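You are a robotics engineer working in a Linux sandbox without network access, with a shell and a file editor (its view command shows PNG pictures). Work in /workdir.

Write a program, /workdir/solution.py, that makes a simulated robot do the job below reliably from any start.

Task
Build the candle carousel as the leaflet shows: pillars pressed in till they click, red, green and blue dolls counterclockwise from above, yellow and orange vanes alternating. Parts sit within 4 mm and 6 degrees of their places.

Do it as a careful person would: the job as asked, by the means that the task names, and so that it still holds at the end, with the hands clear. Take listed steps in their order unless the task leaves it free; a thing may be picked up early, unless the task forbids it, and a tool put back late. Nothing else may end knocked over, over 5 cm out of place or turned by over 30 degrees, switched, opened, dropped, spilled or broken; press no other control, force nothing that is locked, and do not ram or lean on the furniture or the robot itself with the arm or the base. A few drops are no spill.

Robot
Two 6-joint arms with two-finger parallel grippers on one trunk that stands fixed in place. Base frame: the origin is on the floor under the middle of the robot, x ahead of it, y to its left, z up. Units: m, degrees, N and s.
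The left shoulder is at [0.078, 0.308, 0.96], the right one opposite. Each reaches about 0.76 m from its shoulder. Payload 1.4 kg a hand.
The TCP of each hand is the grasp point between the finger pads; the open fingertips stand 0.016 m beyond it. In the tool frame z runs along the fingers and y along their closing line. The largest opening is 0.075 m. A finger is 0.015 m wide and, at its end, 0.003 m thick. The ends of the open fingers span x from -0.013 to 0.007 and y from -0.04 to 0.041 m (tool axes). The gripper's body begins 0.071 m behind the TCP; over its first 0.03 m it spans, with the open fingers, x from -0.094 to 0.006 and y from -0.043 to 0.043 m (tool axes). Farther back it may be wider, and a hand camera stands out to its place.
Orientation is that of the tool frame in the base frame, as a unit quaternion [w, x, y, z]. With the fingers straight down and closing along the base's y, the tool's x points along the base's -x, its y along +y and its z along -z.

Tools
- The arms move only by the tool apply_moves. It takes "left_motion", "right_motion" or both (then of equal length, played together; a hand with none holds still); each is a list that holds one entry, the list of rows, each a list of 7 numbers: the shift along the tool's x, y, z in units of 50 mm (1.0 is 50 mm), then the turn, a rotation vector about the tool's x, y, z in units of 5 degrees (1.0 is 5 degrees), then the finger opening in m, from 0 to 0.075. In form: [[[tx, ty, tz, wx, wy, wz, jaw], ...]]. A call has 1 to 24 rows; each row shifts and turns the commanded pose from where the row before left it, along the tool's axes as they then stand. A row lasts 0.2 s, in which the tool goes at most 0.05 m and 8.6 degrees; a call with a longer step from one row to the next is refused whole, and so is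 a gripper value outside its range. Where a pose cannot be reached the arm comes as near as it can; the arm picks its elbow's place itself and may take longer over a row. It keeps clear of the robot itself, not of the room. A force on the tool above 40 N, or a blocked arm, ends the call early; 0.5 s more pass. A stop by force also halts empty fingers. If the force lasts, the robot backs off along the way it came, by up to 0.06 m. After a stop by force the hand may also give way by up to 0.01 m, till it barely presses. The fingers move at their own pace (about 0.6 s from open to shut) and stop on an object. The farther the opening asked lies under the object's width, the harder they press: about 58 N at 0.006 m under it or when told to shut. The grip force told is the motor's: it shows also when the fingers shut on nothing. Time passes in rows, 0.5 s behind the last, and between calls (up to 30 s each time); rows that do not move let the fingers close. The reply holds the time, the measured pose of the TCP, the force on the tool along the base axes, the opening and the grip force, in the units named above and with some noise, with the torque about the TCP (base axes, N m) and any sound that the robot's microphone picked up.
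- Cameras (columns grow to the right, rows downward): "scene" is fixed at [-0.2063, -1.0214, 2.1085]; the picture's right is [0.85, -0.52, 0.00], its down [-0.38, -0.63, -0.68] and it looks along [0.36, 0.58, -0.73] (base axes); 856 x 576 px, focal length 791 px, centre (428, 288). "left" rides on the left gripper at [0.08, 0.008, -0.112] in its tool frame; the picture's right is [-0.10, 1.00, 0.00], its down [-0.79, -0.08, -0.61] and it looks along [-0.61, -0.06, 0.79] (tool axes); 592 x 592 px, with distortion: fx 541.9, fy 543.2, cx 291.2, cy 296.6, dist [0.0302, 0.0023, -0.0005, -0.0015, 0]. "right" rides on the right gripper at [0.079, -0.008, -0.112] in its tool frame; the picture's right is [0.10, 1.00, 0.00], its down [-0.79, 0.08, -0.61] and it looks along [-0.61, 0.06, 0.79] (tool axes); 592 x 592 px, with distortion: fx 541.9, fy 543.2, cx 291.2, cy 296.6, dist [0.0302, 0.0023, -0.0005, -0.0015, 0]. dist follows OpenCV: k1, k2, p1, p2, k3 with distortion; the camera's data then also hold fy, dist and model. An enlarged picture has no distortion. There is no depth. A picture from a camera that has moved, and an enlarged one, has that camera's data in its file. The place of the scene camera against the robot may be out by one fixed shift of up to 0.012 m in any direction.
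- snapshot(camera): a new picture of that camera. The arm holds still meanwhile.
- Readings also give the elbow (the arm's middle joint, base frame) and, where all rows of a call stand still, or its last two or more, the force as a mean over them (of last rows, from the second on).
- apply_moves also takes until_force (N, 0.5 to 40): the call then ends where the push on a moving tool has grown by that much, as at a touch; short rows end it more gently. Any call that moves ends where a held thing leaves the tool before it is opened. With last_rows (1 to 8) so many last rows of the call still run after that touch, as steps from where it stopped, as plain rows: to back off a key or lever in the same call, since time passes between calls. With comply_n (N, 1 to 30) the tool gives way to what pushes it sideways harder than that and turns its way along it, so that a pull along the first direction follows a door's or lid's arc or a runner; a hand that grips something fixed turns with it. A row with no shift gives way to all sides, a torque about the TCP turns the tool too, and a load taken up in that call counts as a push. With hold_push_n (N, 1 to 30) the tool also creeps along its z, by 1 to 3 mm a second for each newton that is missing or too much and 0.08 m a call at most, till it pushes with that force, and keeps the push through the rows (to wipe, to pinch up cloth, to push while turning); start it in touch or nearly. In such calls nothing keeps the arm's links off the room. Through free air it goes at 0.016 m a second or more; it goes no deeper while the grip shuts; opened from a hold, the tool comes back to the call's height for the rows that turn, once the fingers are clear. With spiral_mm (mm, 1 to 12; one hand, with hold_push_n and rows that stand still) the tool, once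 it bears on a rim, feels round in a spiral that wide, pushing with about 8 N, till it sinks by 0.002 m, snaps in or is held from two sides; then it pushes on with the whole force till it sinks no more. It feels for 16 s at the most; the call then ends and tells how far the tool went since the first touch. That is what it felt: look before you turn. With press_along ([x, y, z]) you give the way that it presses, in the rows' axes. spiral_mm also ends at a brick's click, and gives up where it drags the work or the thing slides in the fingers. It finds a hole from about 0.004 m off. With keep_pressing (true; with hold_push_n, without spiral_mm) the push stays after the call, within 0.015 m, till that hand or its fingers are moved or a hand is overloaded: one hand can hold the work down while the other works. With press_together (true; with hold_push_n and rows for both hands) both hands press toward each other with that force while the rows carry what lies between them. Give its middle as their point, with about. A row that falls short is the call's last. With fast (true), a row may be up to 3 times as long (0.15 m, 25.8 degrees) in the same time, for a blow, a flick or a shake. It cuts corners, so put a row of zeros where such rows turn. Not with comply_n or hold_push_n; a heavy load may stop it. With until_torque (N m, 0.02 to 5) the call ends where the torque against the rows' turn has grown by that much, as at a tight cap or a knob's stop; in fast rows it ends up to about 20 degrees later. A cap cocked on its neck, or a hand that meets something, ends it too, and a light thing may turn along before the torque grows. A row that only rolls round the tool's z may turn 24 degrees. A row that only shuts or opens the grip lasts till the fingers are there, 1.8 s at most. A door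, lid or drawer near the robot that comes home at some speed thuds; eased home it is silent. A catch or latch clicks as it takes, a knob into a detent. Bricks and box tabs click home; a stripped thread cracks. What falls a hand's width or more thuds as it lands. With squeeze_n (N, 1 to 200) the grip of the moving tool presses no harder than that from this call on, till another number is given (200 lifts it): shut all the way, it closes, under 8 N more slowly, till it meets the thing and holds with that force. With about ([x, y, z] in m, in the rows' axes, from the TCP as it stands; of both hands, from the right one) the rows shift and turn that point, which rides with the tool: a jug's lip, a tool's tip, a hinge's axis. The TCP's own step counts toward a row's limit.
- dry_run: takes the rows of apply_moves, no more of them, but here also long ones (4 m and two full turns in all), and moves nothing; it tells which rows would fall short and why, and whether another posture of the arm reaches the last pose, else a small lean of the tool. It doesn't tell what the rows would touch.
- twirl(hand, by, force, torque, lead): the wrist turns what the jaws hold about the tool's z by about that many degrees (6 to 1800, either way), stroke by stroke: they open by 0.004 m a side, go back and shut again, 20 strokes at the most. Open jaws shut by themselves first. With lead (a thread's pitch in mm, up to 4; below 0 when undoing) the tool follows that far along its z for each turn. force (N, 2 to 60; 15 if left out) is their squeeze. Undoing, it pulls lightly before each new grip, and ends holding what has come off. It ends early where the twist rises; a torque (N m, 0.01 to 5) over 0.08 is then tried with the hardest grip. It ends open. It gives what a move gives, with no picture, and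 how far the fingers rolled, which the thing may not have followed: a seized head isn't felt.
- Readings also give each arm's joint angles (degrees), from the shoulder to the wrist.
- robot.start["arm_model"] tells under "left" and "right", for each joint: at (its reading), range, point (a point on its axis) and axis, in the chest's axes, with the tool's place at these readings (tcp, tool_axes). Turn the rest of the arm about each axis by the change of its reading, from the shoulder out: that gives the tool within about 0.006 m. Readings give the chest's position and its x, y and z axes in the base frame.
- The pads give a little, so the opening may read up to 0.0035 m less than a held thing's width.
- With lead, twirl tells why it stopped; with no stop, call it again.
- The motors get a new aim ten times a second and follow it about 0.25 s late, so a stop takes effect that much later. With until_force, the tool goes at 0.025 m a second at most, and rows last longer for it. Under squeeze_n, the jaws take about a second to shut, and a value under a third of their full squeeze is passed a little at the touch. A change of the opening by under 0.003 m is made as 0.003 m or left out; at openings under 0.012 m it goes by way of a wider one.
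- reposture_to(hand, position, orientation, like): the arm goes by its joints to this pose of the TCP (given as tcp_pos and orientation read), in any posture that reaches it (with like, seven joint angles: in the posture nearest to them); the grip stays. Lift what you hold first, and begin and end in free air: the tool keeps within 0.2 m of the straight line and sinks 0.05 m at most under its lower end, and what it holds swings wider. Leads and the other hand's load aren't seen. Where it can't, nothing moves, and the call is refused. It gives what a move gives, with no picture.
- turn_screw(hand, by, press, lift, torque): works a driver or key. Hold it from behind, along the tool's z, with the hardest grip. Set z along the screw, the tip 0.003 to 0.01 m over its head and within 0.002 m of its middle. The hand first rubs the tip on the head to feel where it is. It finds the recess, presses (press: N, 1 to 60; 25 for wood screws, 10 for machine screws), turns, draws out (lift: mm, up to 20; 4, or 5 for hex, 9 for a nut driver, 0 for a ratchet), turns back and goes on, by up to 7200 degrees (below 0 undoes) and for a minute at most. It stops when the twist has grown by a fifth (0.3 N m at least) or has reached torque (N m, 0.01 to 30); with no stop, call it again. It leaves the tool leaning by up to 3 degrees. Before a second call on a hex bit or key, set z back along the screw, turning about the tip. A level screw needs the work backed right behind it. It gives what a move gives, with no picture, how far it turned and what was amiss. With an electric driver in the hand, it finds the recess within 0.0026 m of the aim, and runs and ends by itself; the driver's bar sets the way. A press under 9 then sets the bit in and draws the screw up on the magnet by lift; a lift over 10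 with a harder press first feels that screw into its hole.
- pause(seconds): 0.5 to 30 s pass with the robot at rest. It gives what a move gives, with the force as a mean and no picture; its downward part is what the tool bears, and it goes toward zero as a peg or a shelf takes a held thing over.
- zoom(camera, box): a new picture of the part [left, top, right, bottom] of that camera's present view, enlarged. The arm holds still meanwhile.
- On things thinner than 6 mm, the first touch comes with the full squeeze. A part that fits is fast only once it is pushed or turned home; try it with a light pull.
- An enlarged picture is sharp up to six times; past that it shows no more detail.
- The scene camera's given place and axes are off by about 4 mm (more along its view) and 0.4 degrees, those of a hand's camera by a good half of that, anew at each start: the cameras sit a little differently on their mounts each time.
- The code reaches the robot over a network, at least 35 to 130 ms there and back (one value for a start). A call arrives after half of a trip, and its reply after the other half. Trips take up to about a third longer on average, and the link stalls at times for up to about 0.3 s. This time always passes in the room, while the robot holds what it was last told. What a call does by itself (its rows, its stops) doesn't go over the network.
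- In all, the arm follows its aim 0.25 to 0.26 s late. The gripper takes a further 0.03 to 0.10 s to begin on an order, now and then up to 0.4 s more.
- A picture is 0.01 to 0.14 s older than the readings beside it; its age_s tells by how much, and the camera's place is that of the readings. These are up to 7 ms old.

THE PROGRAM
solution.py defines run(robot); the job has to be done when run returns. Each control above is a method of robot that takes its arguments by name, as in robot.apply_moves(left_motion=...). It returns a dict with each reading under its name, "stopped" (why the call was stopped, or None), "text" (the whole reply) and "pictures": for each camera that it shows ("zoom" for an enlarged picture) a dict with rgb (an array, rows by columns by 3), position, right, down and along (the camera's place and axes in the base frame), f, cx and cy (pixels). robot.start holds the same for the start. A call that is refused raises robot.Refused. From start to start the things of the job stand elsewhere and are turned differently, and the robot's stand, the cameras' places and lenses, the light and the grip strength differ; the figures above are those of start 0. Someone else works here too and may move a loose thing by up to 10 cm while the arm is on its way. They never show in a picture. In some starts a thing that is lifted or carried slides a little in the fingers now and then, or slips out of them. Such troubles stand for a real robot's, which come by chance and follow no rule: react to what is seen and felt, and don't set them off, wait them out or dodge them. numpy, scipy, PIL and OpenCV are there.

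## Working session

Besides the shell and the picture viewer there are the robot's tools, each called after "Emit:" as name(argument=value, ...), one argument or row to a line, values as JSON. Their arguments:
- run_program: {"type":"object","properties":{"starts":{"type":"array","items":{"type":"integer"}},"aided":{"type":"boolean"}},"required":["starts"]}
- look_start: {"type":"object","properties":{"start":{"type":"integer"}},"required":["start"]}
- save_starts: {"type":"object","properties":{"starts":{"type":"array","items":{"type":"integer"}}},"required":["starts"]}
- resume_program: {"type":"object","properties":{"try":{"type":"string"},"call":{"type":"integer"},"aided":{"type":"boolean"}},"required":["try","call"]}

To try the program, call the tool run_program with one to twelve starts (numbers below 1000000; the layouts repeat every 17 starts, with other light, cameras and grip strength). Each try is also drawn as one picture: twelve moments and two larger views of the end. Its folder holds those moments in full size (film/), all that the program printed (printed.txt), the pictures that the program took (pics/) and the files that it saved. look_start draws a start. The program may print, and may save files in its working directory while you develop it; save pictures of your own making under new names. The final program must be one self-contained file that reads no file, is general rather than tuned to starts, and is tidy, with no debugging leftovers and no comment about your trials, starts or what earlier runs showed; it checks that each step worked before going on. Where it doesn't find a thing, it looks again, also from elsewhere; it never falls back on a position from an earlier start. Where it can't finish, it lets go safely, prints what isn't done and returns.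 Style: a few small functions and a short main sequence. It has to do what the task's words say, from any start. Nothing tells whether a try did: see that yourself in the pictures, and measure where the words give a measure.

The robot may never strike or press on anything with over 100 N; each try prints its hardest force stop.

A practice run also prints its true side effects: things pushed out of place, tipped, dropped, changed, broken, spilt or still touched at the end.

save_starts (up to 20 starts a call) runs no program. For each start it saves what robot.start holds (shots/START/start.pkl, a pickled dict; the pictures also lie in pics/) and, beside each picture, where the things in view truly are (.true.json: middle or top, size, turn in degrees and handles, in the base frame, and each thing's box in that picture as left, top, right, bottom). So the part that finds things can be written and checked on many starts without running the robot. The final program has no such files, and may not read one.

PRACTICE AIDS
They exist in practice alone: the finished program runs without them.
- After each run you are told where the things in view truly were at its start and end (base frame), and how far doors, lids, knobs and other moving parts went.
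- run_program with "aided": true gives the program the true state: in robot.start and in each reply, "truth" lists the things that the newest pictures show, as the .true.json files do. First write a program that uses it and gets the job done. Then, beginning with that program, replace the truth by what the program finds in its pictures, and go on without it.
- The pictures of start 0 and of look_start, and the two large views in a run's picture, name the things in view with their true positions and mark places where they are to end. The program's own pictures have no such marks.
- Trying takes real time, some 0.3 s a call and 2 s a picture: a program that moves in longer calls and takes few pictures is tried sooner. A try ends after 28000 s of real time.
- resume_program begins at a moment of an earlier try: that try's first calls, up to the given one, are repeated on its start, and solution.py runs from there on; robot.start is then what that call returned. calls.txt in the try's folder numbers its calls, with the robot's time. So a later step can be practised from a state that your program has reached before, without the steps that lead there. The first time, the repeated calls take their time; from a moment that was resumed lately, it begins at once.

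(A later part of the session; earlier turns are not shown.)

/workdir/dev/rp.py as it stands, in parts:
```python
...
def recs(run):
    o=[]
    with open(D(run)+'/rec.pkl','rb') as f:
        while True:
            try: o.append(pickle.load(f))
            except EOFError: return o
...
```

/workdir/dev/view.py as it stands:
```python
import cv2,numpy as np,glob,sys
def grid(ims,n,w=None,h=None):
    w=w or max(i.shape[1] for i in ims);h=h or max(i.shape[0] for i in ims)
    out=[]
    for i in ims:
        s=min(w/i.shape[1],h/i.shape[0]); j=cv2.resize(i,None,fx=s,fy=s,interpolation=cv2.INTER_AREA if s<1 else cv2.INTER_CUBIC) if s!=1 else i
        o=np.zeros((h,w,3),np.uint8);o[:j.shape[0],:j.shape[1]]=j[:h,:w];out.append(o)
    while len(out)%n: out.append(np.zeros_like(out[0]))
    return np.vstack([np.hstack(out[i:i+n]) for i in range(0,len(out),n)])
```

View /tmp/v/a.png

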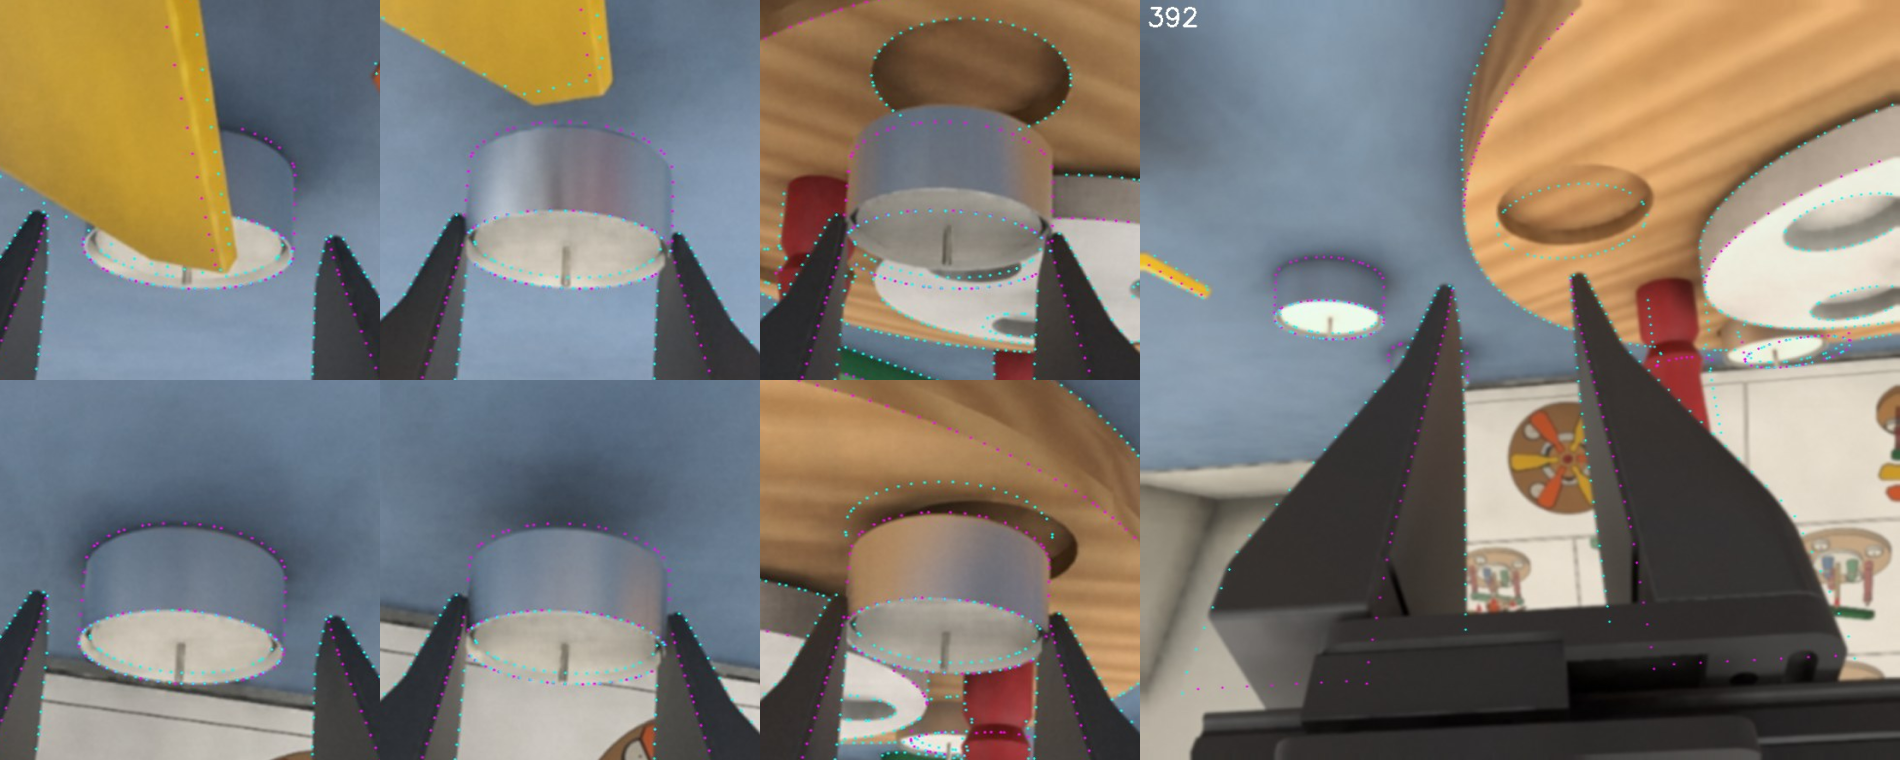

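```bash
cd /workdir/dev; python3 - <<'E'
from rp import *
for run in ['018_start0','018_start1','018_start5','019_start0','019_start13','019_start16','019_start5']:
    o=[];cur={'left':[], 'right':[]}
    for n,name,k,r in recs(run):
        if name!='apply_moves': continue
        h='right' if 'right_motion' in k else 'left'
        if k[h+'_motion'][0][-1][6]==0: cur[h].append((n,r[h+'_grip_force'],r[h+'_finger_gap']*1e3))
        elif cur[h]:
            c=np.array(cur[h][1:]);cur[h]=[]
            if len(c): o.append('@%d n%d F%.0f-%.0f g%.1f-%.1f'%(c[0,0],len(c),c[:,1].min(),c[:,1].max(),c[:,2].min(),c[:,2].max()))
    print(run,' | '.join(o))
E
grep -c . ../runs/019_start0/printed.txt; python3 - <<'E'
import sys;sys.path.insert(0,'/workdir/dev')
import os;os.chdir('/workdir/dev')
from rp import *
for n,name,k,r in recs('019_start0'):
    if n in(835,836): print(r['text'][:700])
E
```

```text
018_start0 @27 n3 F58-58 g7.9-8.3 | @46 n14 F36-37 g9.2-9.2 | @87 n12 F16-17 g24.1-24.1 | @122 n4 F37-38 g9.2-9.2 | @140 n12 F16-17 g24.1-24.1 | @175 n4 F37-38 g9.2-9.2
018_start1 @25 n3 F56-57 g7.9-8.3 | @44 n35 F37-39 g9.2-9.2 | @126 n15 F16-17 g23.8-23.8 | @169 n4 F37-37 g9.2-9.2 | @186 n11 F16-17 g24.1-24.1 | @223 n4 F36-36 g9.2-9.2 | @241 n10 F16-17 g23.8-23.8
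018_start5 @25 n3 F60-60 g7.8-7.9 | @44 n19 F38-40 g9.2-9.3 | @96 n11 F17-17 g23.8-23.8 | @132 n4 F35-36 g9.2-9.2 | @150 n11 F16-18 g23.7-23.7 | @183 n4 F38-38 g9.5-9.5 | @201 n11 F16-17 g23.1-23.2
019_start0 @25 n3 F58-58 g7.9-8.3 | @44 n61 F34-36 g9.2-9.2 | @178 n14 F58-58 g16.8-17.2 | @216 n30 F57-59 g17.2-17.2 | @288 n8 F15-16 g37.0-37.0 | @316 n15 F14-15 g37.0-37.0 | @361 n4 F58-58 g7.3-8.3 | @385 n4 F58-58 g8.3-8.3 | @405 n208 F13-15 g37.0-37.0 | @830 n5 F0-15 g6.9-37.0
019_start13 @25 n3 F56-56 g7.4-8.1 | @42 n28 F37-38 g9.2-9.4 | @110 n10 F55-56 g16.9-17.1 | @140 n12 F56-56 g16.9-17.1 | @176 n10 F15-16 g36.9-36.9 | @208 n7 F13-14 g36.9-36.9 | @234 n3 F43-56 g0.0-8.1
019_start16 @25 n3 F51-51 g7.3-8.2 | @42 n9 F34-35 g9.4-9.4 | @72 n11 F51-51 g17.2-17.2 | @104 n49 F50-52 g17.0-17.2
019_start5 @25 n3 F59-60 g7.9-8.3 | @44 n11 F36-37 g9.2-9.2 | @78 n12 F59-60 g16.9-16.9 | @115 n22 F59-60 g16.9-17.1 | @179 n1 F0-0 g0.0-0.0 | @201 n165 F35-37 g24.8-24.8 | @548 n1 F43-43 g0.0-0.0
1
time: 1219.7
left_tcp_pos: [0.2783, 0.3606, 1.0239]
left_orientation: [0.056, -0.13, 0.99, 0.021]
left_force: [-1.8, -0.1, -1.0]
left_mean force: [-1.74, 0.15, -0.79]
left_torque: [-0.02, 0.01, 0.02]
left_finger_gap: 0.0485
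left_grip_force: 0.1
left_joint angles: [-14.4, -5.6, 0.0, 99.1, 79.8, 91.6, 0.4]
left_elbow: [0.0537, 0.2989, 1.223]
right_tcp_pos: [0.2638, -0.3625, 1.0115]
right_orientation: [0.031, 0.163, 0.986, -0.012]
right_force: [6.4, -0.1, 3.5]
right_mean force: [6.69, 0.38, 3.55]
right_torque: [-0.17, -0.06, -0.1]
right_finger_gap: 0.037
right_grip_force: 8.0
right_joint angles: [-16.7, -6.2, 0.0, 102.8, 79.8, 91.0, 2.1]
right_elbow: [0.0519, -0.298, 1.2219]
right joints allow 
time: 1223.2
left_tcp_pos: [0.2784, 0.3606, 1.024]
left_orientation: [0.056, -0.13, 0.99, 0.021]
left_force: [-0.1, 0.4, -0.9]
left_torque: [0.0, -0.02, 0.01]
left_finger_gap: 0.0485
left_grip_force: 0.0
left_joint angles: [-14.5, -5.6, 0.0, 99.1, 79.8, 91.5, 0.4]
left_elbow: [0.0537, 0.2989, 1.223]
right_tcp_pos: [0.4362, -0.239, 0.8972]
right_orientation: [0.176, -0.108, 0.978, 0.039]
right_force: [-0.2, 0.0, -0.2]
right_torque: [0.0, -0.03, 0.04]
right_finger_gap: 0.0069
right_grip_force: 0.1
right_joint angles: [8.0, 17.1, 0.0, 104.0, 38.5, 86.2, -3.9]
right_elbow: [0.1571, -0.2859, 1.2119]
right joints allow a turn about the tool's z of: [120.0, -120.0]
chest position: [-0.0001, -0.0001
```

```bash
cd /workdir; wc -l src/*.py dev/*.py | tail -50; cat src/a_geom.py src/b_shapes.py
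```

```text
   137 src/a_geom.py
    60 src/b_shapes.py
   293 src/c_world.py
   320 src/d_arm.py
   115 src/e_kit.py
    98 src/f_plan.py
   282 src/g_hand.py
   112 src/h_main.py
    17 dev/aim.py
    75 dev/base0.py
    21 dev/brief.py
     2 dev/build.py
  1417 dev/core.py
    18 dev/f1.py
     9 dev/g1.py
    23 dev/g2.py
    28 dev/g3.py
    29 dev/g4.py
    18 dev/g5.py
    27 dev/g6.py
    29 dev/g7.py
   105 dev/harness.py
    12 dev/jd.py
    36 dev/kin.py
    46 dev/meas.py
    11 dev/ov.py
     7 dev/ovz.py
    28 dev/plan0.py
    25 dev/plan1.py
    24 dev/plan2.py
    20 dev/plan3.py
    12 dev/plan4.py
    39 dev/rp.py
    15 dev/sol_steps.py
     4 dev/sub.py
    17 dev/t1.py
    10 dev/t2.py
    36 dev/t3.py
    31 dev/t4.py
     9 dev/t5.py
    15 dev/t6.py
    15 dev/t7.py
    11 dev/t8.py
     6 dev/t9.py
    79 dev/tune.py
     9 dev/view.py
  3752 total
"""Builds the candle carousel in the leaflet's order.

The parts are known by their shapes. Their outlines are fitted to the camera pictures, and one
Kalman filter keeps the parts' poses together with the errors of the arms and cameras. Each part
is picked up, lined up over its seat by sight, eased in, and checked after letting go.
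Shapes are written in millimetres; all else is in metres and radians unless a name says otherwise.
"""
import cv2
import numpy as np
from scipy.spatial import ConvexHull, cKDTree
from scipy.spatial.transform import Rotation

MM, DEG = 1e-3, np.pi / 180
TABLE = 0.74
WORK_AREA = (0.28, 0.8), (-0.65, 0.65)
UP = np.array([0.0, 0.0, 1.0])


# ---------------------------------------------------------------- poses

def rotvec(matrix):
    return Rotation.from_matrix(matrix.reshape(-1, 3, 3)).as_rotvec().reshape(matrix.shape[:-1])


def pose(shift=(0, 0, 0), turn=(0, 0, 0)):
    """The 4 x 4 pose with this translation and rotation vector."""
    out = np.eye(4)
    out[:3, :3], out[:3, 3] = cv2.Rodrigues(np.array(turn, float))[0], shift
    return out


def spot(x, y, z, yaw=0.0):
    """An upright pose, from millimetres and degrees."""
    return pose(np.array([x, y, z]) * MM, UP * yaw * DEG)


def inv(frame):
    return np.linalg.inv(frame)


def carry(frame, points):
    return points @ frame[:3, :3].T + frame[:3, 3]


def yaw_of(frame):
    return np.arctan2(frame[1, 0], frame[0, 0])


def lean_of(frame):
    return np.arccos(np.clip(frame[..., 2, 2], -1, 1))


def wrap(angle, period=2 * np.pi):
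    return (angle + period / 2) % period - period / 2


def unit(vectors):
    return vectors / (np.linalg.norm(vectors, axis=-1, keepdims=True) + 1e-12)


# ---------------------------------------------------------------- shapes

def ring(radius, z, x=0.0, y=0.0):
    angle = np.linspace(0, 2 * np.pi, 4 * int(2 + 2.5 * radius ** 0.5), endpoint=False)
    return np.c_[x + radius * np.cos(angle), y + radius * np.sin(angle), np.full(len(angle), z)]


def lathe(*profile):
    """Corners of a convex turned solid, from (radius, height) pairs."""
    widest = max(radius for radius, _ in profile)
    return np.vstack([ring(widest, z) * [radius / widest, radius / widest, 1] for radius, z in profile])


def box(xs, ys, zs):
    return np.array([[x, y, z] for x in xs for y in ys for z in zs], float)


def turned(points, degrees):
    return carry(spot(0, 0, 0, degrees), np.array(points, float))


def depth_outside(planes, points):
    """How far points lie outside a convex solid (below 0: inside); a little short near its corners."""
    return (points @ planes[:, :3].T + planes[:, 3]).max(-1)


class Shape:
    """Convex solids and level loops drawn on them, each with a colour; kept as short edge pieces.

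    A loop is a "hole" (the colour lies round it), a "disc" (the colour fills it) or a "floor" (a
    sunken disc, of which only the far side shows).
    """

    def __init__(self, solids, loops=()):
        hulls = [ConvexHull(np.array(corners, float) * MM) for corners, _ in solids]
        self.hulls = [(hull.points, np.unique(hull.equations.round(7), axis=0)) for hull in hulls]
        pieces = []
        for hull, (_, colour) in zip(hulls, solids):
            face, k = np.nonzero(hull.neighbors > np.arange(len(hull.neighbors))[:, None])
            normals = hull.equations[face, :3], hull.equations[hull.neighbors[face, k], :3]
            ends = hull.points[hull.simplices[face, (k + 1) % 3]], hull.points[hull.simplices[face, (k + 2) % 3]]
            bent = (normals[0] * normals[1]).sum(1) < 0.99999
            piece = self.cut(*(part[bent] for part in ends + normals), colour, False)
            for (corners, planes), (_, other) in zip(self.hulls, solids):
                if corners is not hull.points:
                    outside = depth_outside(planes, piece[0]) > (0.1 if other == colour else -0.1) * MM
                    piece = [column[outside] for column in piece]
            pieces.append(piece)
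        for loop, colour, kind in loops:
            loop = np.array(loop, float) * MM
            inward = unit(loop.mean(0) - (loop + np.roll(loop, 1, 0)) / 2)
            facing = inward if kind == "floor" else 0 * inward + UP
            pieces.append(self.cut(loop, np.roll(loop, 1, 0), facing, inward if kind == "hole" else -inward, colour, True))
        (self.points, self.steps, self.first, self.second,
         self.colour, self.drawn) = (np.concatenate(column) for column in zip(*pieces))
        self.sharp = ((self.first * self.second).sum(1) < 0.6) & ~self.drawn
        skin = np.vstack([self.points] + [self.scatter(hull) for hull in hulls])
        self.skin = skin[np.unique((skin / (3 * MM)).round(), axis=0, return_index=True)[1]]

    @staticmethod
    def cut(start, end, first, second, colour, drawn):
        counts = np.ceil(np.linalg.norm(end - start, axis=1) / (1.5 * MM)).astype(int)
        edge = np.repeat(np.arange(len(counts)), counts)
        steps = ((end - start) / counts[:, None])[edge]
        along = np.concatenate([np.arange(count) + 0.5 for count in counts])[:, None]
        return (start[edge] + along * steps, steps, first[edge], second[edge],
                np.full(len(edge), layer(colour)), np.full(len(edge), drawn))

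    @staticmethod
    def scatter(hull):
        """Points strewn over the faces of a solid."""
        random, faces = np.random.default_rng(0), hull.points[hull.simplices]
        areas = np.linalg.norm(np.cross(faces[:, 1] - faces[:, 0], faces[:, 2] - faces[:, 0]), axis=1)
        faces = faces[random.choice(len(faces), int(hull.area / (6 * MM) ** 2), p=areas / areas.sum())]
        return (faces * random.dirichlet([1, 1, 1], len(faces))[..., None]).sum(1)


# Hue, hue tolerance (degrees) and least saturation. "any" fits all colours; "dull" too, but its edges count little.
COLOURS = {"red": (355, 13, 0.35), "green": (140, 30, 0.3), "blue": (222, 16, 0.42), "yellow": (52, 12, 0.3),
           "orange": (22, 12, 0.35), "vane": (38, 28, 0.38), "wood": (35, 22, 0.12),
           "white": None, "any": None, "dull": None}
layer = list(COLOURS).index

PILLAR_SPAN, LIGHT_SPAN, DOLL_SPAN, SLOT_SPAN = 74.0, 90.0, 34.0, 26.0
BASE_TOP, DISC_TOP, PILLAR_TOP, SHAFT_TOP, HUB_TOP, HOLDER_TOP, RACK_TOP = 20, 13.5, 116.3, 144, 16.4, 20.2, 23.1


def doll_shape(colour):
    return Shape([(lathe((12.2, 0), (13, 0.8), (13, 11.5), (10.55, 33.5), (5.1, 39.5)), colour),
                  (lathe((5.1, 39.5), (9.15, 43.6), (10.6, 52.5)), "wood"),
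                  (lathe((10.5, 52.5), (10.4, 53.3), (6.2, 60), (0.8, 66)), colour)])


def vane_shape(colour):
    pitch = 30 * DEG
    blade = [(x, w * np.cos(pitch) + t * np.sin(pitch), 11.8 + w * np.sin(pitch) - t * np.cos(pitch))
             for x, half in ((7.7, 4.8), (34.9, 16.2), (77.4, 21), (87.4, 12)) for w in (-half, half) for t in (-1.1, 1.1)]
    return Shape([(box((-8.4, 8.4), (-6.45, 6.45), (0, 17.5)), colour), (blade, colour),
                  (box((-5.9, 5.9), (-3.9, 3.9), (-15, 0)), "dull")])


def finger_shape(side):
    cuts = [box((6.1, -4.6), (0, 2.9), [16]), box((6, -16.7), (0.2, 5.1), [4]), box((6, -30), (1.1, 7.8), [-10.5]),
            box((5.7, -66.2), (3.7, 24.6), [-50]), box((5.7, -92), (3.7, 25), (-60, -70))]
    return Shape([(np.vstack(pair) * [1, side, 1], "any") for pair in zip(cuts, cuts[1:])])


BASE = Shape([(lathe((117.9, 1.2), (117.9, BASE_TOP)), "wood")],
             [(ring(r, BASE_TOP, x), "wood", "hole") for r, x in ((4.05, 0), (5, -PILLAR_SPAN), (5, PILLAR_SPAN))]
             + [(turned(ring(19.7, BASE_TOP, LIGHT_SPAN), a), "wood", "hole") for a in range(45, 360, 90)])
TURNTABLE = Shape([(lathe((55.05, 2.5), (55.05, DISC_TOP)), "white"), (lathe((4.6, DISC_TOP), (4.6, SHAFT_TOP)), "wood"),
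                   (lathe((3.2, SHAFT_TOP), (3.2, 158.4), (2.2, 159.4)), "wood"),
                   (lathe((2.3, -14), (3.6, -12.5), (3.6, 2.5)), "wood")],
                  [(turned(ring(13.4, DISC_TOP, DOLL_SPAN), a), "white", "hole") for a in (0, 120, 240)])
PILLAR = Shape([(lathe((3, -13), (4.5, -11.5), (4.5, 0)), "wood"), (lathe((3.75, PILLAR_TOP), (3.75, 130), (2, 132)), "wood")]
               + [(lathe(*profile), "red") for profile in (
                   [(9.2, 0), (9.2, 16.3), (6.75, 19.9)], [(6.75, 19.9), (9.3, 24.9), (7.8, 27.3)],
                   [(7.8, 27.3), (9.15, 60.5), (7.5, 97.3)], [(7.5, 97.3), (9.2, 99.3), (6.85, 104.1)],
                   [(6.85, 104.1), (9.2, 108.6), (9.2, PILLAR_TOP)])])
LIGHT = Shape([(lathe((19, 0), (19, 15.8)), "dull")], [(ring(18.75, 15.8), "white", "disc"), (ring(17, 14.1), "white", "floor")])
BRIDGE = Shape([(np.vstack([ring(13.05, z, x) for x in (-76.9, 76.9) for z in (0, 14.9)]), "green")],
               [(ring(r, 14.9, x), "green", "hole") for r, x in ((5.5, 0), (4.35, -PILLAR_SPAN), (4.35, PILLAR_SPAN))])
HUB = Shape([(lathe((38.83, 0), (38.83, HUB_TOP)), "wood"), (lathe((8.85, HUB_TOP), (8.85, 35.8), (6.05, 40.5), (2, 43)), "red")],
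            [(turned([(SLOT_SPAN + x, y, HUB_TOP) for x, y in ((-6.3, -4.3), (6.3, -4.3), (6.3, 4.3), (-6.3, 4.3))], a),
              "wood", "hole") for a in range(0, 360, 60)])
HOLDER = Shape([(box((-50, 180), (-30, 30), (0, HOLDER_TOP)), "any")])
RACK = Shape([(box((-23.3, 23.3), (-150, 150), (0, RACK_TOP)), "any")])
PALM = Shape([(np.vstack([box((-93, 4), (-43, 43), (-82, -66)), ring(33, -135, -44.5)[::2]]), "any")])
WRIST = Shape([(box((-128, -8), (-34, 34), (-205, -132)), "any")])


def camera_shape(mount):
    """The hand camera's case and its stalk."""
    case = carry(mount, box((-11, 11), (-11, 11), (-22, -1)) * MM) / MM
    return Shape([(case, "any"), (np.vstack([box((-5, 5), (-5, 5), (-5, 5)) + end for end in (case.mean(0), (0, 0, -118))]), "any")])
```

```bash
cd /workdir; cat src/c_world.py
```

```text
# ---------------------------------------------------------------- what is known, and how well

class Node:
    """A frame that hangs on another one, with six error terms in the filter."""

    def __init__(self, world, parent=None, local=np.eye(4), spread=np.zeros(6)):
        self.world, self.terms = world, slice(6 * len(world.nodes), 6 * len(world.nodes) + 6)
        world.nodes.append(self)
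        world.cov = np.pad(world.cov, (0, 6))
        self.hang(parent, local, spread)

    def hang(self, parent, local, spread):
        """Starts anew at this pose on the parent, forgetting what was known."""
        self.parent, self.local = parent, local
        self.world.cov[self.terms], self.world.cov[:, self.terms] = 0, 0
        self.loosen(spread)

    def loosen(self, spread):
        self.world.cov[self.terms, self.terms] += np.diag(np.square(spread))

    def correct(self, step):
        self.local = self.local @ pose(step[:3], step[3:])

    @property
    def frame(self):
        return self.local if self.parent is None else self.parent.frame @ self.local

    @property
    def place(self):
        return self.frame[:3, 3]

    def twists(self, about):
        """How each error term of the filter shifts and turns this frame, seen at a point."""
        out = np.zeros((6, len(self.world.cov))) if self.parent is None else self.parent.twists(about)
        frame = self.frame
        axes = frame[:3, :3]
        out[:3, self.terms] = np.c_[axes, np.cross(axes.T, about - frame[:3, 3]).T]
        out[3:, self.terms] = np.c_[np.zeros((3, 3)), axes]
        return out

    def hangs_on(self, node):
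        return self is node or (self.parent is not None and self.parent.hangs_on(node))


def spread(across, height=0.0, lean=0.0, yaw=0.0):
    """Six standard deviations, from millimetres and degrees."""
    return np.array([across * MM, across * MM, height * MM, lean * DEG, lean * DEG, yaw * DEG])


class Thing(Node):
    """A node with a shape. It counts in pictures and plans once it has been found; its drift is how much it may
    shift from one picture to the next."""

    def __init__(self, world, name, shape, *hanging):
        super().__init__(world, *hanging)
        self.name, self.shape, self.drift = name, shape, spread(0.5, 0.3, 0.4, 0.5)
        self.found = self.built_in = False
        world.things.append(self)

    def family(self):
        return [thing for thing in self.world.things if thing.hangs_on(self)]

    def root(self):
        """The thing on the table or in a hand that carries this one."""
        return self.parent.root() if isinstance(self.parent, Thing) else self


class World:
    def __init__(self):
        self.nodes, self.things, self.cov = [], [], np.zeros((0, 0))

    def correct(self, step):
        for node in self.nodes:
            if step[node.terms].any():
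                node.correct(step[node.terms])

    def save(self):
        return self.cov.copy(), [node.local for node in self.nodes]

    def restore(self, saved):
        self.cov = saved[0].copy()
        for node, local in zip(self.nodes, saved[1]):
            node.local = local


# ---------------------------------------------------------------- seeing

SHADE = np.array([-0.04, 0, -0.066])  # round this point of the hand, things are too dark to show their colour


class View:
    """One picture, and the fitting of shapes to it."""

    def __init__(self, picture, camera):
        self.camera, self.world = camera, camera.world
        self.focal, self.centre = picture["f"], np.array([picture["cx"], picture["cy"]])
        rgb = np.ascontiguousarray(picture["rgb"], np.uint8)
        self.size = np.array(rgb.shape[1::-1])
        if "dist" in picture:
            lens, ideal = (np.array([[self.focal, 0, self.centre[0]], [0, fy, self.centre[1]], [0, 0, 1]])
                           for fy in (picture.get("fy", self.focal), self.focal))
            maps = cv2.initUndistortRectifyMap(lens, np.array(picture["dist"], float), None, ideal,
                                               rgb.shape[1::-1], cv2.CV_32FC1)
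            rgb = cv2.remap(rgb, *maps, cv2.INTER_CUBIC, borderMode=cv2.BORDER_REPLICATE)
        self.rgb = cv2.GaussianBlur(np.minimum(rgb * camera.gains, 1), (0, 0), 0.8)
        self.lab = cv2.cvtColor(self.rgb, cv2.COLOR_RGB2Lab) * np.float32([0.7, 1, 1])
        hue, saturation, value = cv2.split(cv2.cvtColor(self.rgb, cv2.COLOR_RGB2HSV))
        likeness = [np.exp(-0.5 * (wrap(hue - mean, 360) / width) ** 4) * np.clip((saturation - least) / 0.15 + 0.5, 0, 1)
                    for mean, width, least in filter(None, COLOURS.values())]
        likeness += [np.clip((0.22 - saturation) / 0.1, 0, 1) * np.clip(value / 0.2 - 2, 0, 1)] + [np.ones_like(hue)] * 2
        self.likeness, self.blurred = np.dstack([np.uint8(255 * share) for share in likeness]), {}

    def project(self, points, frame=None):
        seen = carry(inv(self.camera.frame) if frame is None else frame, points)
        return self.centre + self.focal * seen[..., :2] / np.maximum(seen[..., 2:], 0.01)

    def hidden(self, points, pixels, things, owner=None):
        """Which of these points lie behind one of the things."""
        out, eye = np.zeros(len(points), bool), self.camera.frame
        for thing in things if len(points) else []:
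            frame = thing.frame
            to_eye, to_thing = inv(eye) @ frame, inv(frame)
            margin = -0.2 * MM if thing is owner else 0.6 * MM
            for corners, planes in thing.shape.hulls:
                outline = self.project(corners, to_eye)
                near = np.flatnonzero(~out & (pixels > outline.min(0) - 4).all(1) & (pixels < outline.max(0) + 4).all(1))
                if len(near):
                    start = planes[:, :3] @ carry(to_thing, eye[:3, 3]) + planes[:, 3] - margin
                    slope = carry(to_thing, points[near]) @ planes[:, :3].T + planes[:, 3] - margin - start
                    cross = -start / np.where(slope == 0, 1e-12, slope)
                    enter, leave = np.where(slope < 0, cross, 0).max(1), np.where(slope >= 0, cross, 1).min(1)
                    out[near] = (enter < leave) & ((leave < 1) | (thing is not owner))
        return out

    def outline(self, thing):
        """Visible edge points of a thing: their places, outward normals in the picture, colours and weights."""
        shape, frame = thing.shape, thing.frame
        to_eye = inv(self.camera.frame) @ frame
        sight = inv(to_eye)[:3, 3] - shape.points
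        first, second = (sight * shape.first).sum(1) > 0, (sight * shape.second).sum(1) > 0
        border = np.where(shape.drawn, first, first != second)
        keep = np.flatnonzero(border | (shape.sharp & first & second))
        pixels = self.project(shape.points[keep], to_eye)
        tangents = self.project(shape.points[keep] + shape.steps[keep], to_eye) - pixels
        inside = ((pixels > 5) & (pixels < self.size - 6)).all(1) & (carry(to_eye, shape.points[keep])[:, 2] > 0.03)
        spaced = np.diff(np.cumsum(np.linalg.norm(tangents, axis=1) * inside) // 3, prepend=0) > 0
        keep, pixels, tangents = keep[spaced], pixels[spaced], tangents[spaced]
        outward = shape.second[keep] + shape.first[keep] * ~shape.drawn[keep, None]
        normals = unit(tangents[:, ::-1] * [1, -1])
        normals *= np.sign((normals * (self.project(shape.points[keep] + outward * MM, to_eye) - pixels)).sum(1))[:, None]
        points = carry(frame, shape.points[keep])
        shown = ~self.hidden(points, pixels, [other for other in self.world.things if other.found or other is thing], thing)
        keep = keep[shown]
        weights = np.where(border[keep], 1, 0.4) * np.where(shape.colour[keep] == layer("dull"), 0.3, 1)
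        shaded = np.linalg.norm(points[shown] - carry(self.camera.parent.frame, SHADE), axis=1) < 0.075
        return points[shown], normals[shown], np.where(shaded, layer("any"), shape.colour[keep]), weights

    def tint(self, thing):
        """How much more yellow than orange a thing looks."""
        points, normals, _, _ = self.outline(thing)
        x, y = (self.project(points) - 2 * normals + 0.5).astype(int).T
        return np.sum(self.likeness[y, x, layer("yellow")] / 255 - self.likeness[y, x, layer("orange")] / 255)

    def shows(self, things):
        """The share of these things that lies in the picture and is not behind the hand."""
        points = np.vstack([carry(thing.frame, thing.shape.skin[::7]) for thing in things])
        pixels = self.project(points)
        hand = [thing for thing in self.world.things if thing.parent is self.camera.parent and thing not in things]
        return (((pixels > 0) & (pixels < self.size)).all(1) & ~self.hidden(points, pixels, hand)).mean()

    def leverage(self, points, normals, about):
        """How far a twist about a point moves these edge points along their normals, in pixels."""
        eye = self.camera.frame
        seen = carry(inv(eye), points)
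        push = np.c_[normals, -(normals * seen[:, :2]).sum(1) / seen[:, 2]] * self.focal / seen[:, 2:] @ eye[:3, :3].T
        return np.c_[push, np.cross(points - about, push)]

    def contrast(self, pixels, normals, colours, reach):
        """From 0 to 1: how much each place looks like an edge with the right colour inside it."""
        if reach not in self.blurred:
            self.blurred[reach] = [cv2.GaussianBlur(image, (0, 0), reach / 2.5).reshape(self.size.prod(), -1)
                                   for image in (self.lab, self.likeness)]
        lab, likeness = self.blurred[reach]
        inner, outer = (np.clip(pixels + side * reach * normals + 0.5, 0, self.size - 1).astype(int) @ [1, self.size[0]]
                        for side in (-1, 1))
        step = lab.take(inner, 0) - lab.take(outer, 0)
        step = np.einsum("...i,...i", step, step)
        return step / (step + 60) * (0.1 + 0.9 / 255 * likeness[inner, colours])

    def search(self, edges, about, cov):
        """The twist, within this covariance, that lays the edges best on the picture: coarse to fine."""
        random = np.random.default_rng(0)
        pick = random.permutation(len(edges[0]))[:110]
        points, normals, colours, weights = (column[pick] for column in edges)
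        values, vectors = np.linalg.eigh(cov)
        root = vectors * np.sqrt(np.maximum(values, 0))
        _, sigma, turn = np.linalg.svd(self.leverage(points, normals, about) @ root / len(points) ** 0.5, False)
        root, sigma = root @ turn.T, sigma + 1e-9
        size = np.linalg.norm(self.project(points).std(0))
        reach = 1.5
        while np.maximum(1, 5 * sigma / reach).prod() > 1000 and reach < size / 5:
            reach *= 2
        tries = random.uniform(-2.8, 2.8, (int(np.clip(3 * np.maximum(1, 5 * sigma / reach).prod(), 200, 40000)), 6))
        tries[0] = 0
        eye = inv(self.camera.frame)
        while True:
            tries *= sigma > reach / 6
            scores = -0.003 * (tries ** 2).sum(1)
            for k in range(0, len(tries), 2000):
                twists = tries[k:k + 2000] @ root.T
                moved = (points - about) @ Rotation.from_rotvec(-twists[:, 3:]).as_matrix() + (about + twists[:, None, :3])
                scores[k:k + 2000] += self.contrast(self.project(moved, eye), normals, colours, reach) @ weights / weights.sum()
            best = tries[np.argsort(-scores)[:40]]
            if reach <= 1.5 and (len(tries) == 800 or sigma[0] < 2):
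                return root @ best[0]
            tries = np.vstack([best, np.repeat(best, 19, 0) + random.normal(size=(760, 6)) * np.minimum(0.4 * reach / sigma, 0.8)])
            reach = max(1.5, reach / 2)

    def snap(self, pixels, normals, colours, reach):
        """The offset along each normal to the nearest good edge in the picture, and that edge's strength."""
        offsets = np.arange(-reach - 1.5, reach + 1.6, 0.5)
        lines = pixels[:, None] + offsets[:, None] * normals[:, None]
        profile = sum(cv2.remap(self.lab, np.float32(lines + k * normals[:, None, ::-1] * [1, -1]), None, cv2.INTER_LINEAR,
                                borderMode=cv2.BORDER_REPLICATE) for k in (-1.5, 0, 1.5)) / 3
        slope = np.linalg.norm(profile[:, 4:] - profile[:, :-4], axis=2)
        left, middle, right = slope[:, :-2], slope[:, 1:-1], slope[:, 2:]
        peaks = np.where((middle >= left) & (middle > right), middle, 0)
        inner = np.clip(lines[:, 3:-3] - 2 * normals[:, None] + 0.5, 0, self.size - 1).astype(int)
        peaks *= 0.3 + 0.7 / 255 * self.likeness[inner[..., 1], inner[..., 0], colours[:, None]]
        at = np.arange(len(pixels)), (np.sqrt(peaks) * np.exp(-(offsets[3:-3] / reach) ** 2)).argmax(1)
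        fine = 0.25 * (right - left)[at] / np.maximum((2 * middle - left - right)[at], 1e-6)
        return offsets[3:-3][at[1]] + np.clip(fine, -0.5, 0.5), peaks[at]

    def relative(self, thing, about):
        return thing.twists(about) - self.camera.twists(about)

    def fit(self, thing, least=0.5, group=None, within=0.03):
        """Corrects the filter by the thing's outline. Gives the share of it that was seen (None if out of view)."""
        world, group = self.world, group or [thing]
        edges = [np.concatenate(column) for column in zip(*map(self.outline, group))]
        if edges[3].sum() < 14:
            return None
        before, about = world.save(), edges[0].mean(0)
        relative = self.relative(thing, about)
        cov = relative @ world.cov @ relative.T + np.diag(spread(0.1, 0.1, 0.1, 0.1) ** 2)
        gain = world.cov @ relative.T @ np.linalg.inv(cov)
        coarse = self.search(edges, about, np.linalg.inv(np.linalg.inv(cov) + np.diag([within ** -2] * 3 + [0] * 3)))
        world.correct(gain @ coarse)
        points, normals, colours, weights = (np.concatenate(column) for column in zip(*map(self.outline, group)))
        share, twist = 0.0, np.zeros(6)
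        if weights.sum() >= 10:
            about = about + coarse[:3]
            pixels, lever = self.project(points), self.leverage(points, normals, about)
            for reach in (4, 3, 3, 2, 2, 2):
                offsets, strength = self.snap(pixels + normals * (lever @ twist)[:, None], normals, colours, reach)
                trust = weights * strength ** 2 / (strength ** 2 + 9) / (1 + (2.5 * offsets / reach) ** 2) ** 2
                known = lever.T * trust @ lever
                twist = np.linalg.solve(known + np.linalg.inv(cov),
                                        lever.T * trust @ (offsets + lever @ twist) - np.linalg.solve(cov, coarse))
            match = self.contrast(pixels + normals * (lever @ twist)[:, None], normals, colours, 1.5)
            share = np.sqrt(match * np.exp(-(offsets / 1.3) ** 2)) * (strength > 0) @ weights / weights.sum()
        if share < least:
            world.restore(before)
            return share
        world.correct(gain @ twist)
        world.cov -= gain @ (cov - np.linalg.inv(known + np.linalg.inv(cov))) @ gain.T
        return share

    def spin(self, thing, period):
        """Turns a round thing so that its holes lie where the picture shows them."""
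        shape, angles = thing.shape, np.radians(np.arange(-period / 2, period / 2))
        frames = np.array([inv(self.camera.frame) @ thing.frame @ pose(turn=UP * angle) for angle in angles])
        pixels, ahead = (self.project(points @ frames[:, :3, :3].transpose(0, 2, 1) + frames[:, None, :3, 3], np.eye(4))
                         for points in (shape.points[shape.drawn], (shape.points + shape.second * MM)[shape.drawn]))
        inside = ((pixels > 0) & (pixels < self.size)).all(2)
        scores = (self.contrast(pixels, unit(ahead - pixels), shape.colour[shape.drawn], 3) - 0.15) * inside
        thing.correct(np.r_[np.zeros(5), angles[scores.sum(1).argmax()]])

    def blobs(self, colour, height, radius, least):
        """Places over the table where this colour fills a circle so much more than the ring round it, best first."""
        cell = max(radius / 7, 2.5)
        xs, ys = (np.arange(*span, cell * MM) for span in WORK_AREA)
        places = np.dstack([*np.meshgrid(xs, ys), np.full((len(ys), len(xs)), TABLE + height * MM)])
        plan = cv2.remap(np.float32(self.likeness[..., layer(colour)]) / 255,
                         np.float32(self.project(places)), None, cv2.INTER_LINEAR)
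        distance = np.hypot(*np.mgrid[-12:13, -12:13]) * cell / radius
        circle, around = distance < 1, (distance > 1.2) & (distance < 1.6)
        score = cv2.filter2D(plan, -1, circle / circle.sum() - around / around.sum(), borderType=cv2.BORDER_CONSTANT)
        score = cv2.GaussianBlur(score, (0, 0), 1)
        peaks = (score == cv2.dilate(score, np.ones((15, 15)))) & (score > least)
        return places[peaks][np.argsort(-score[peaks])]
```

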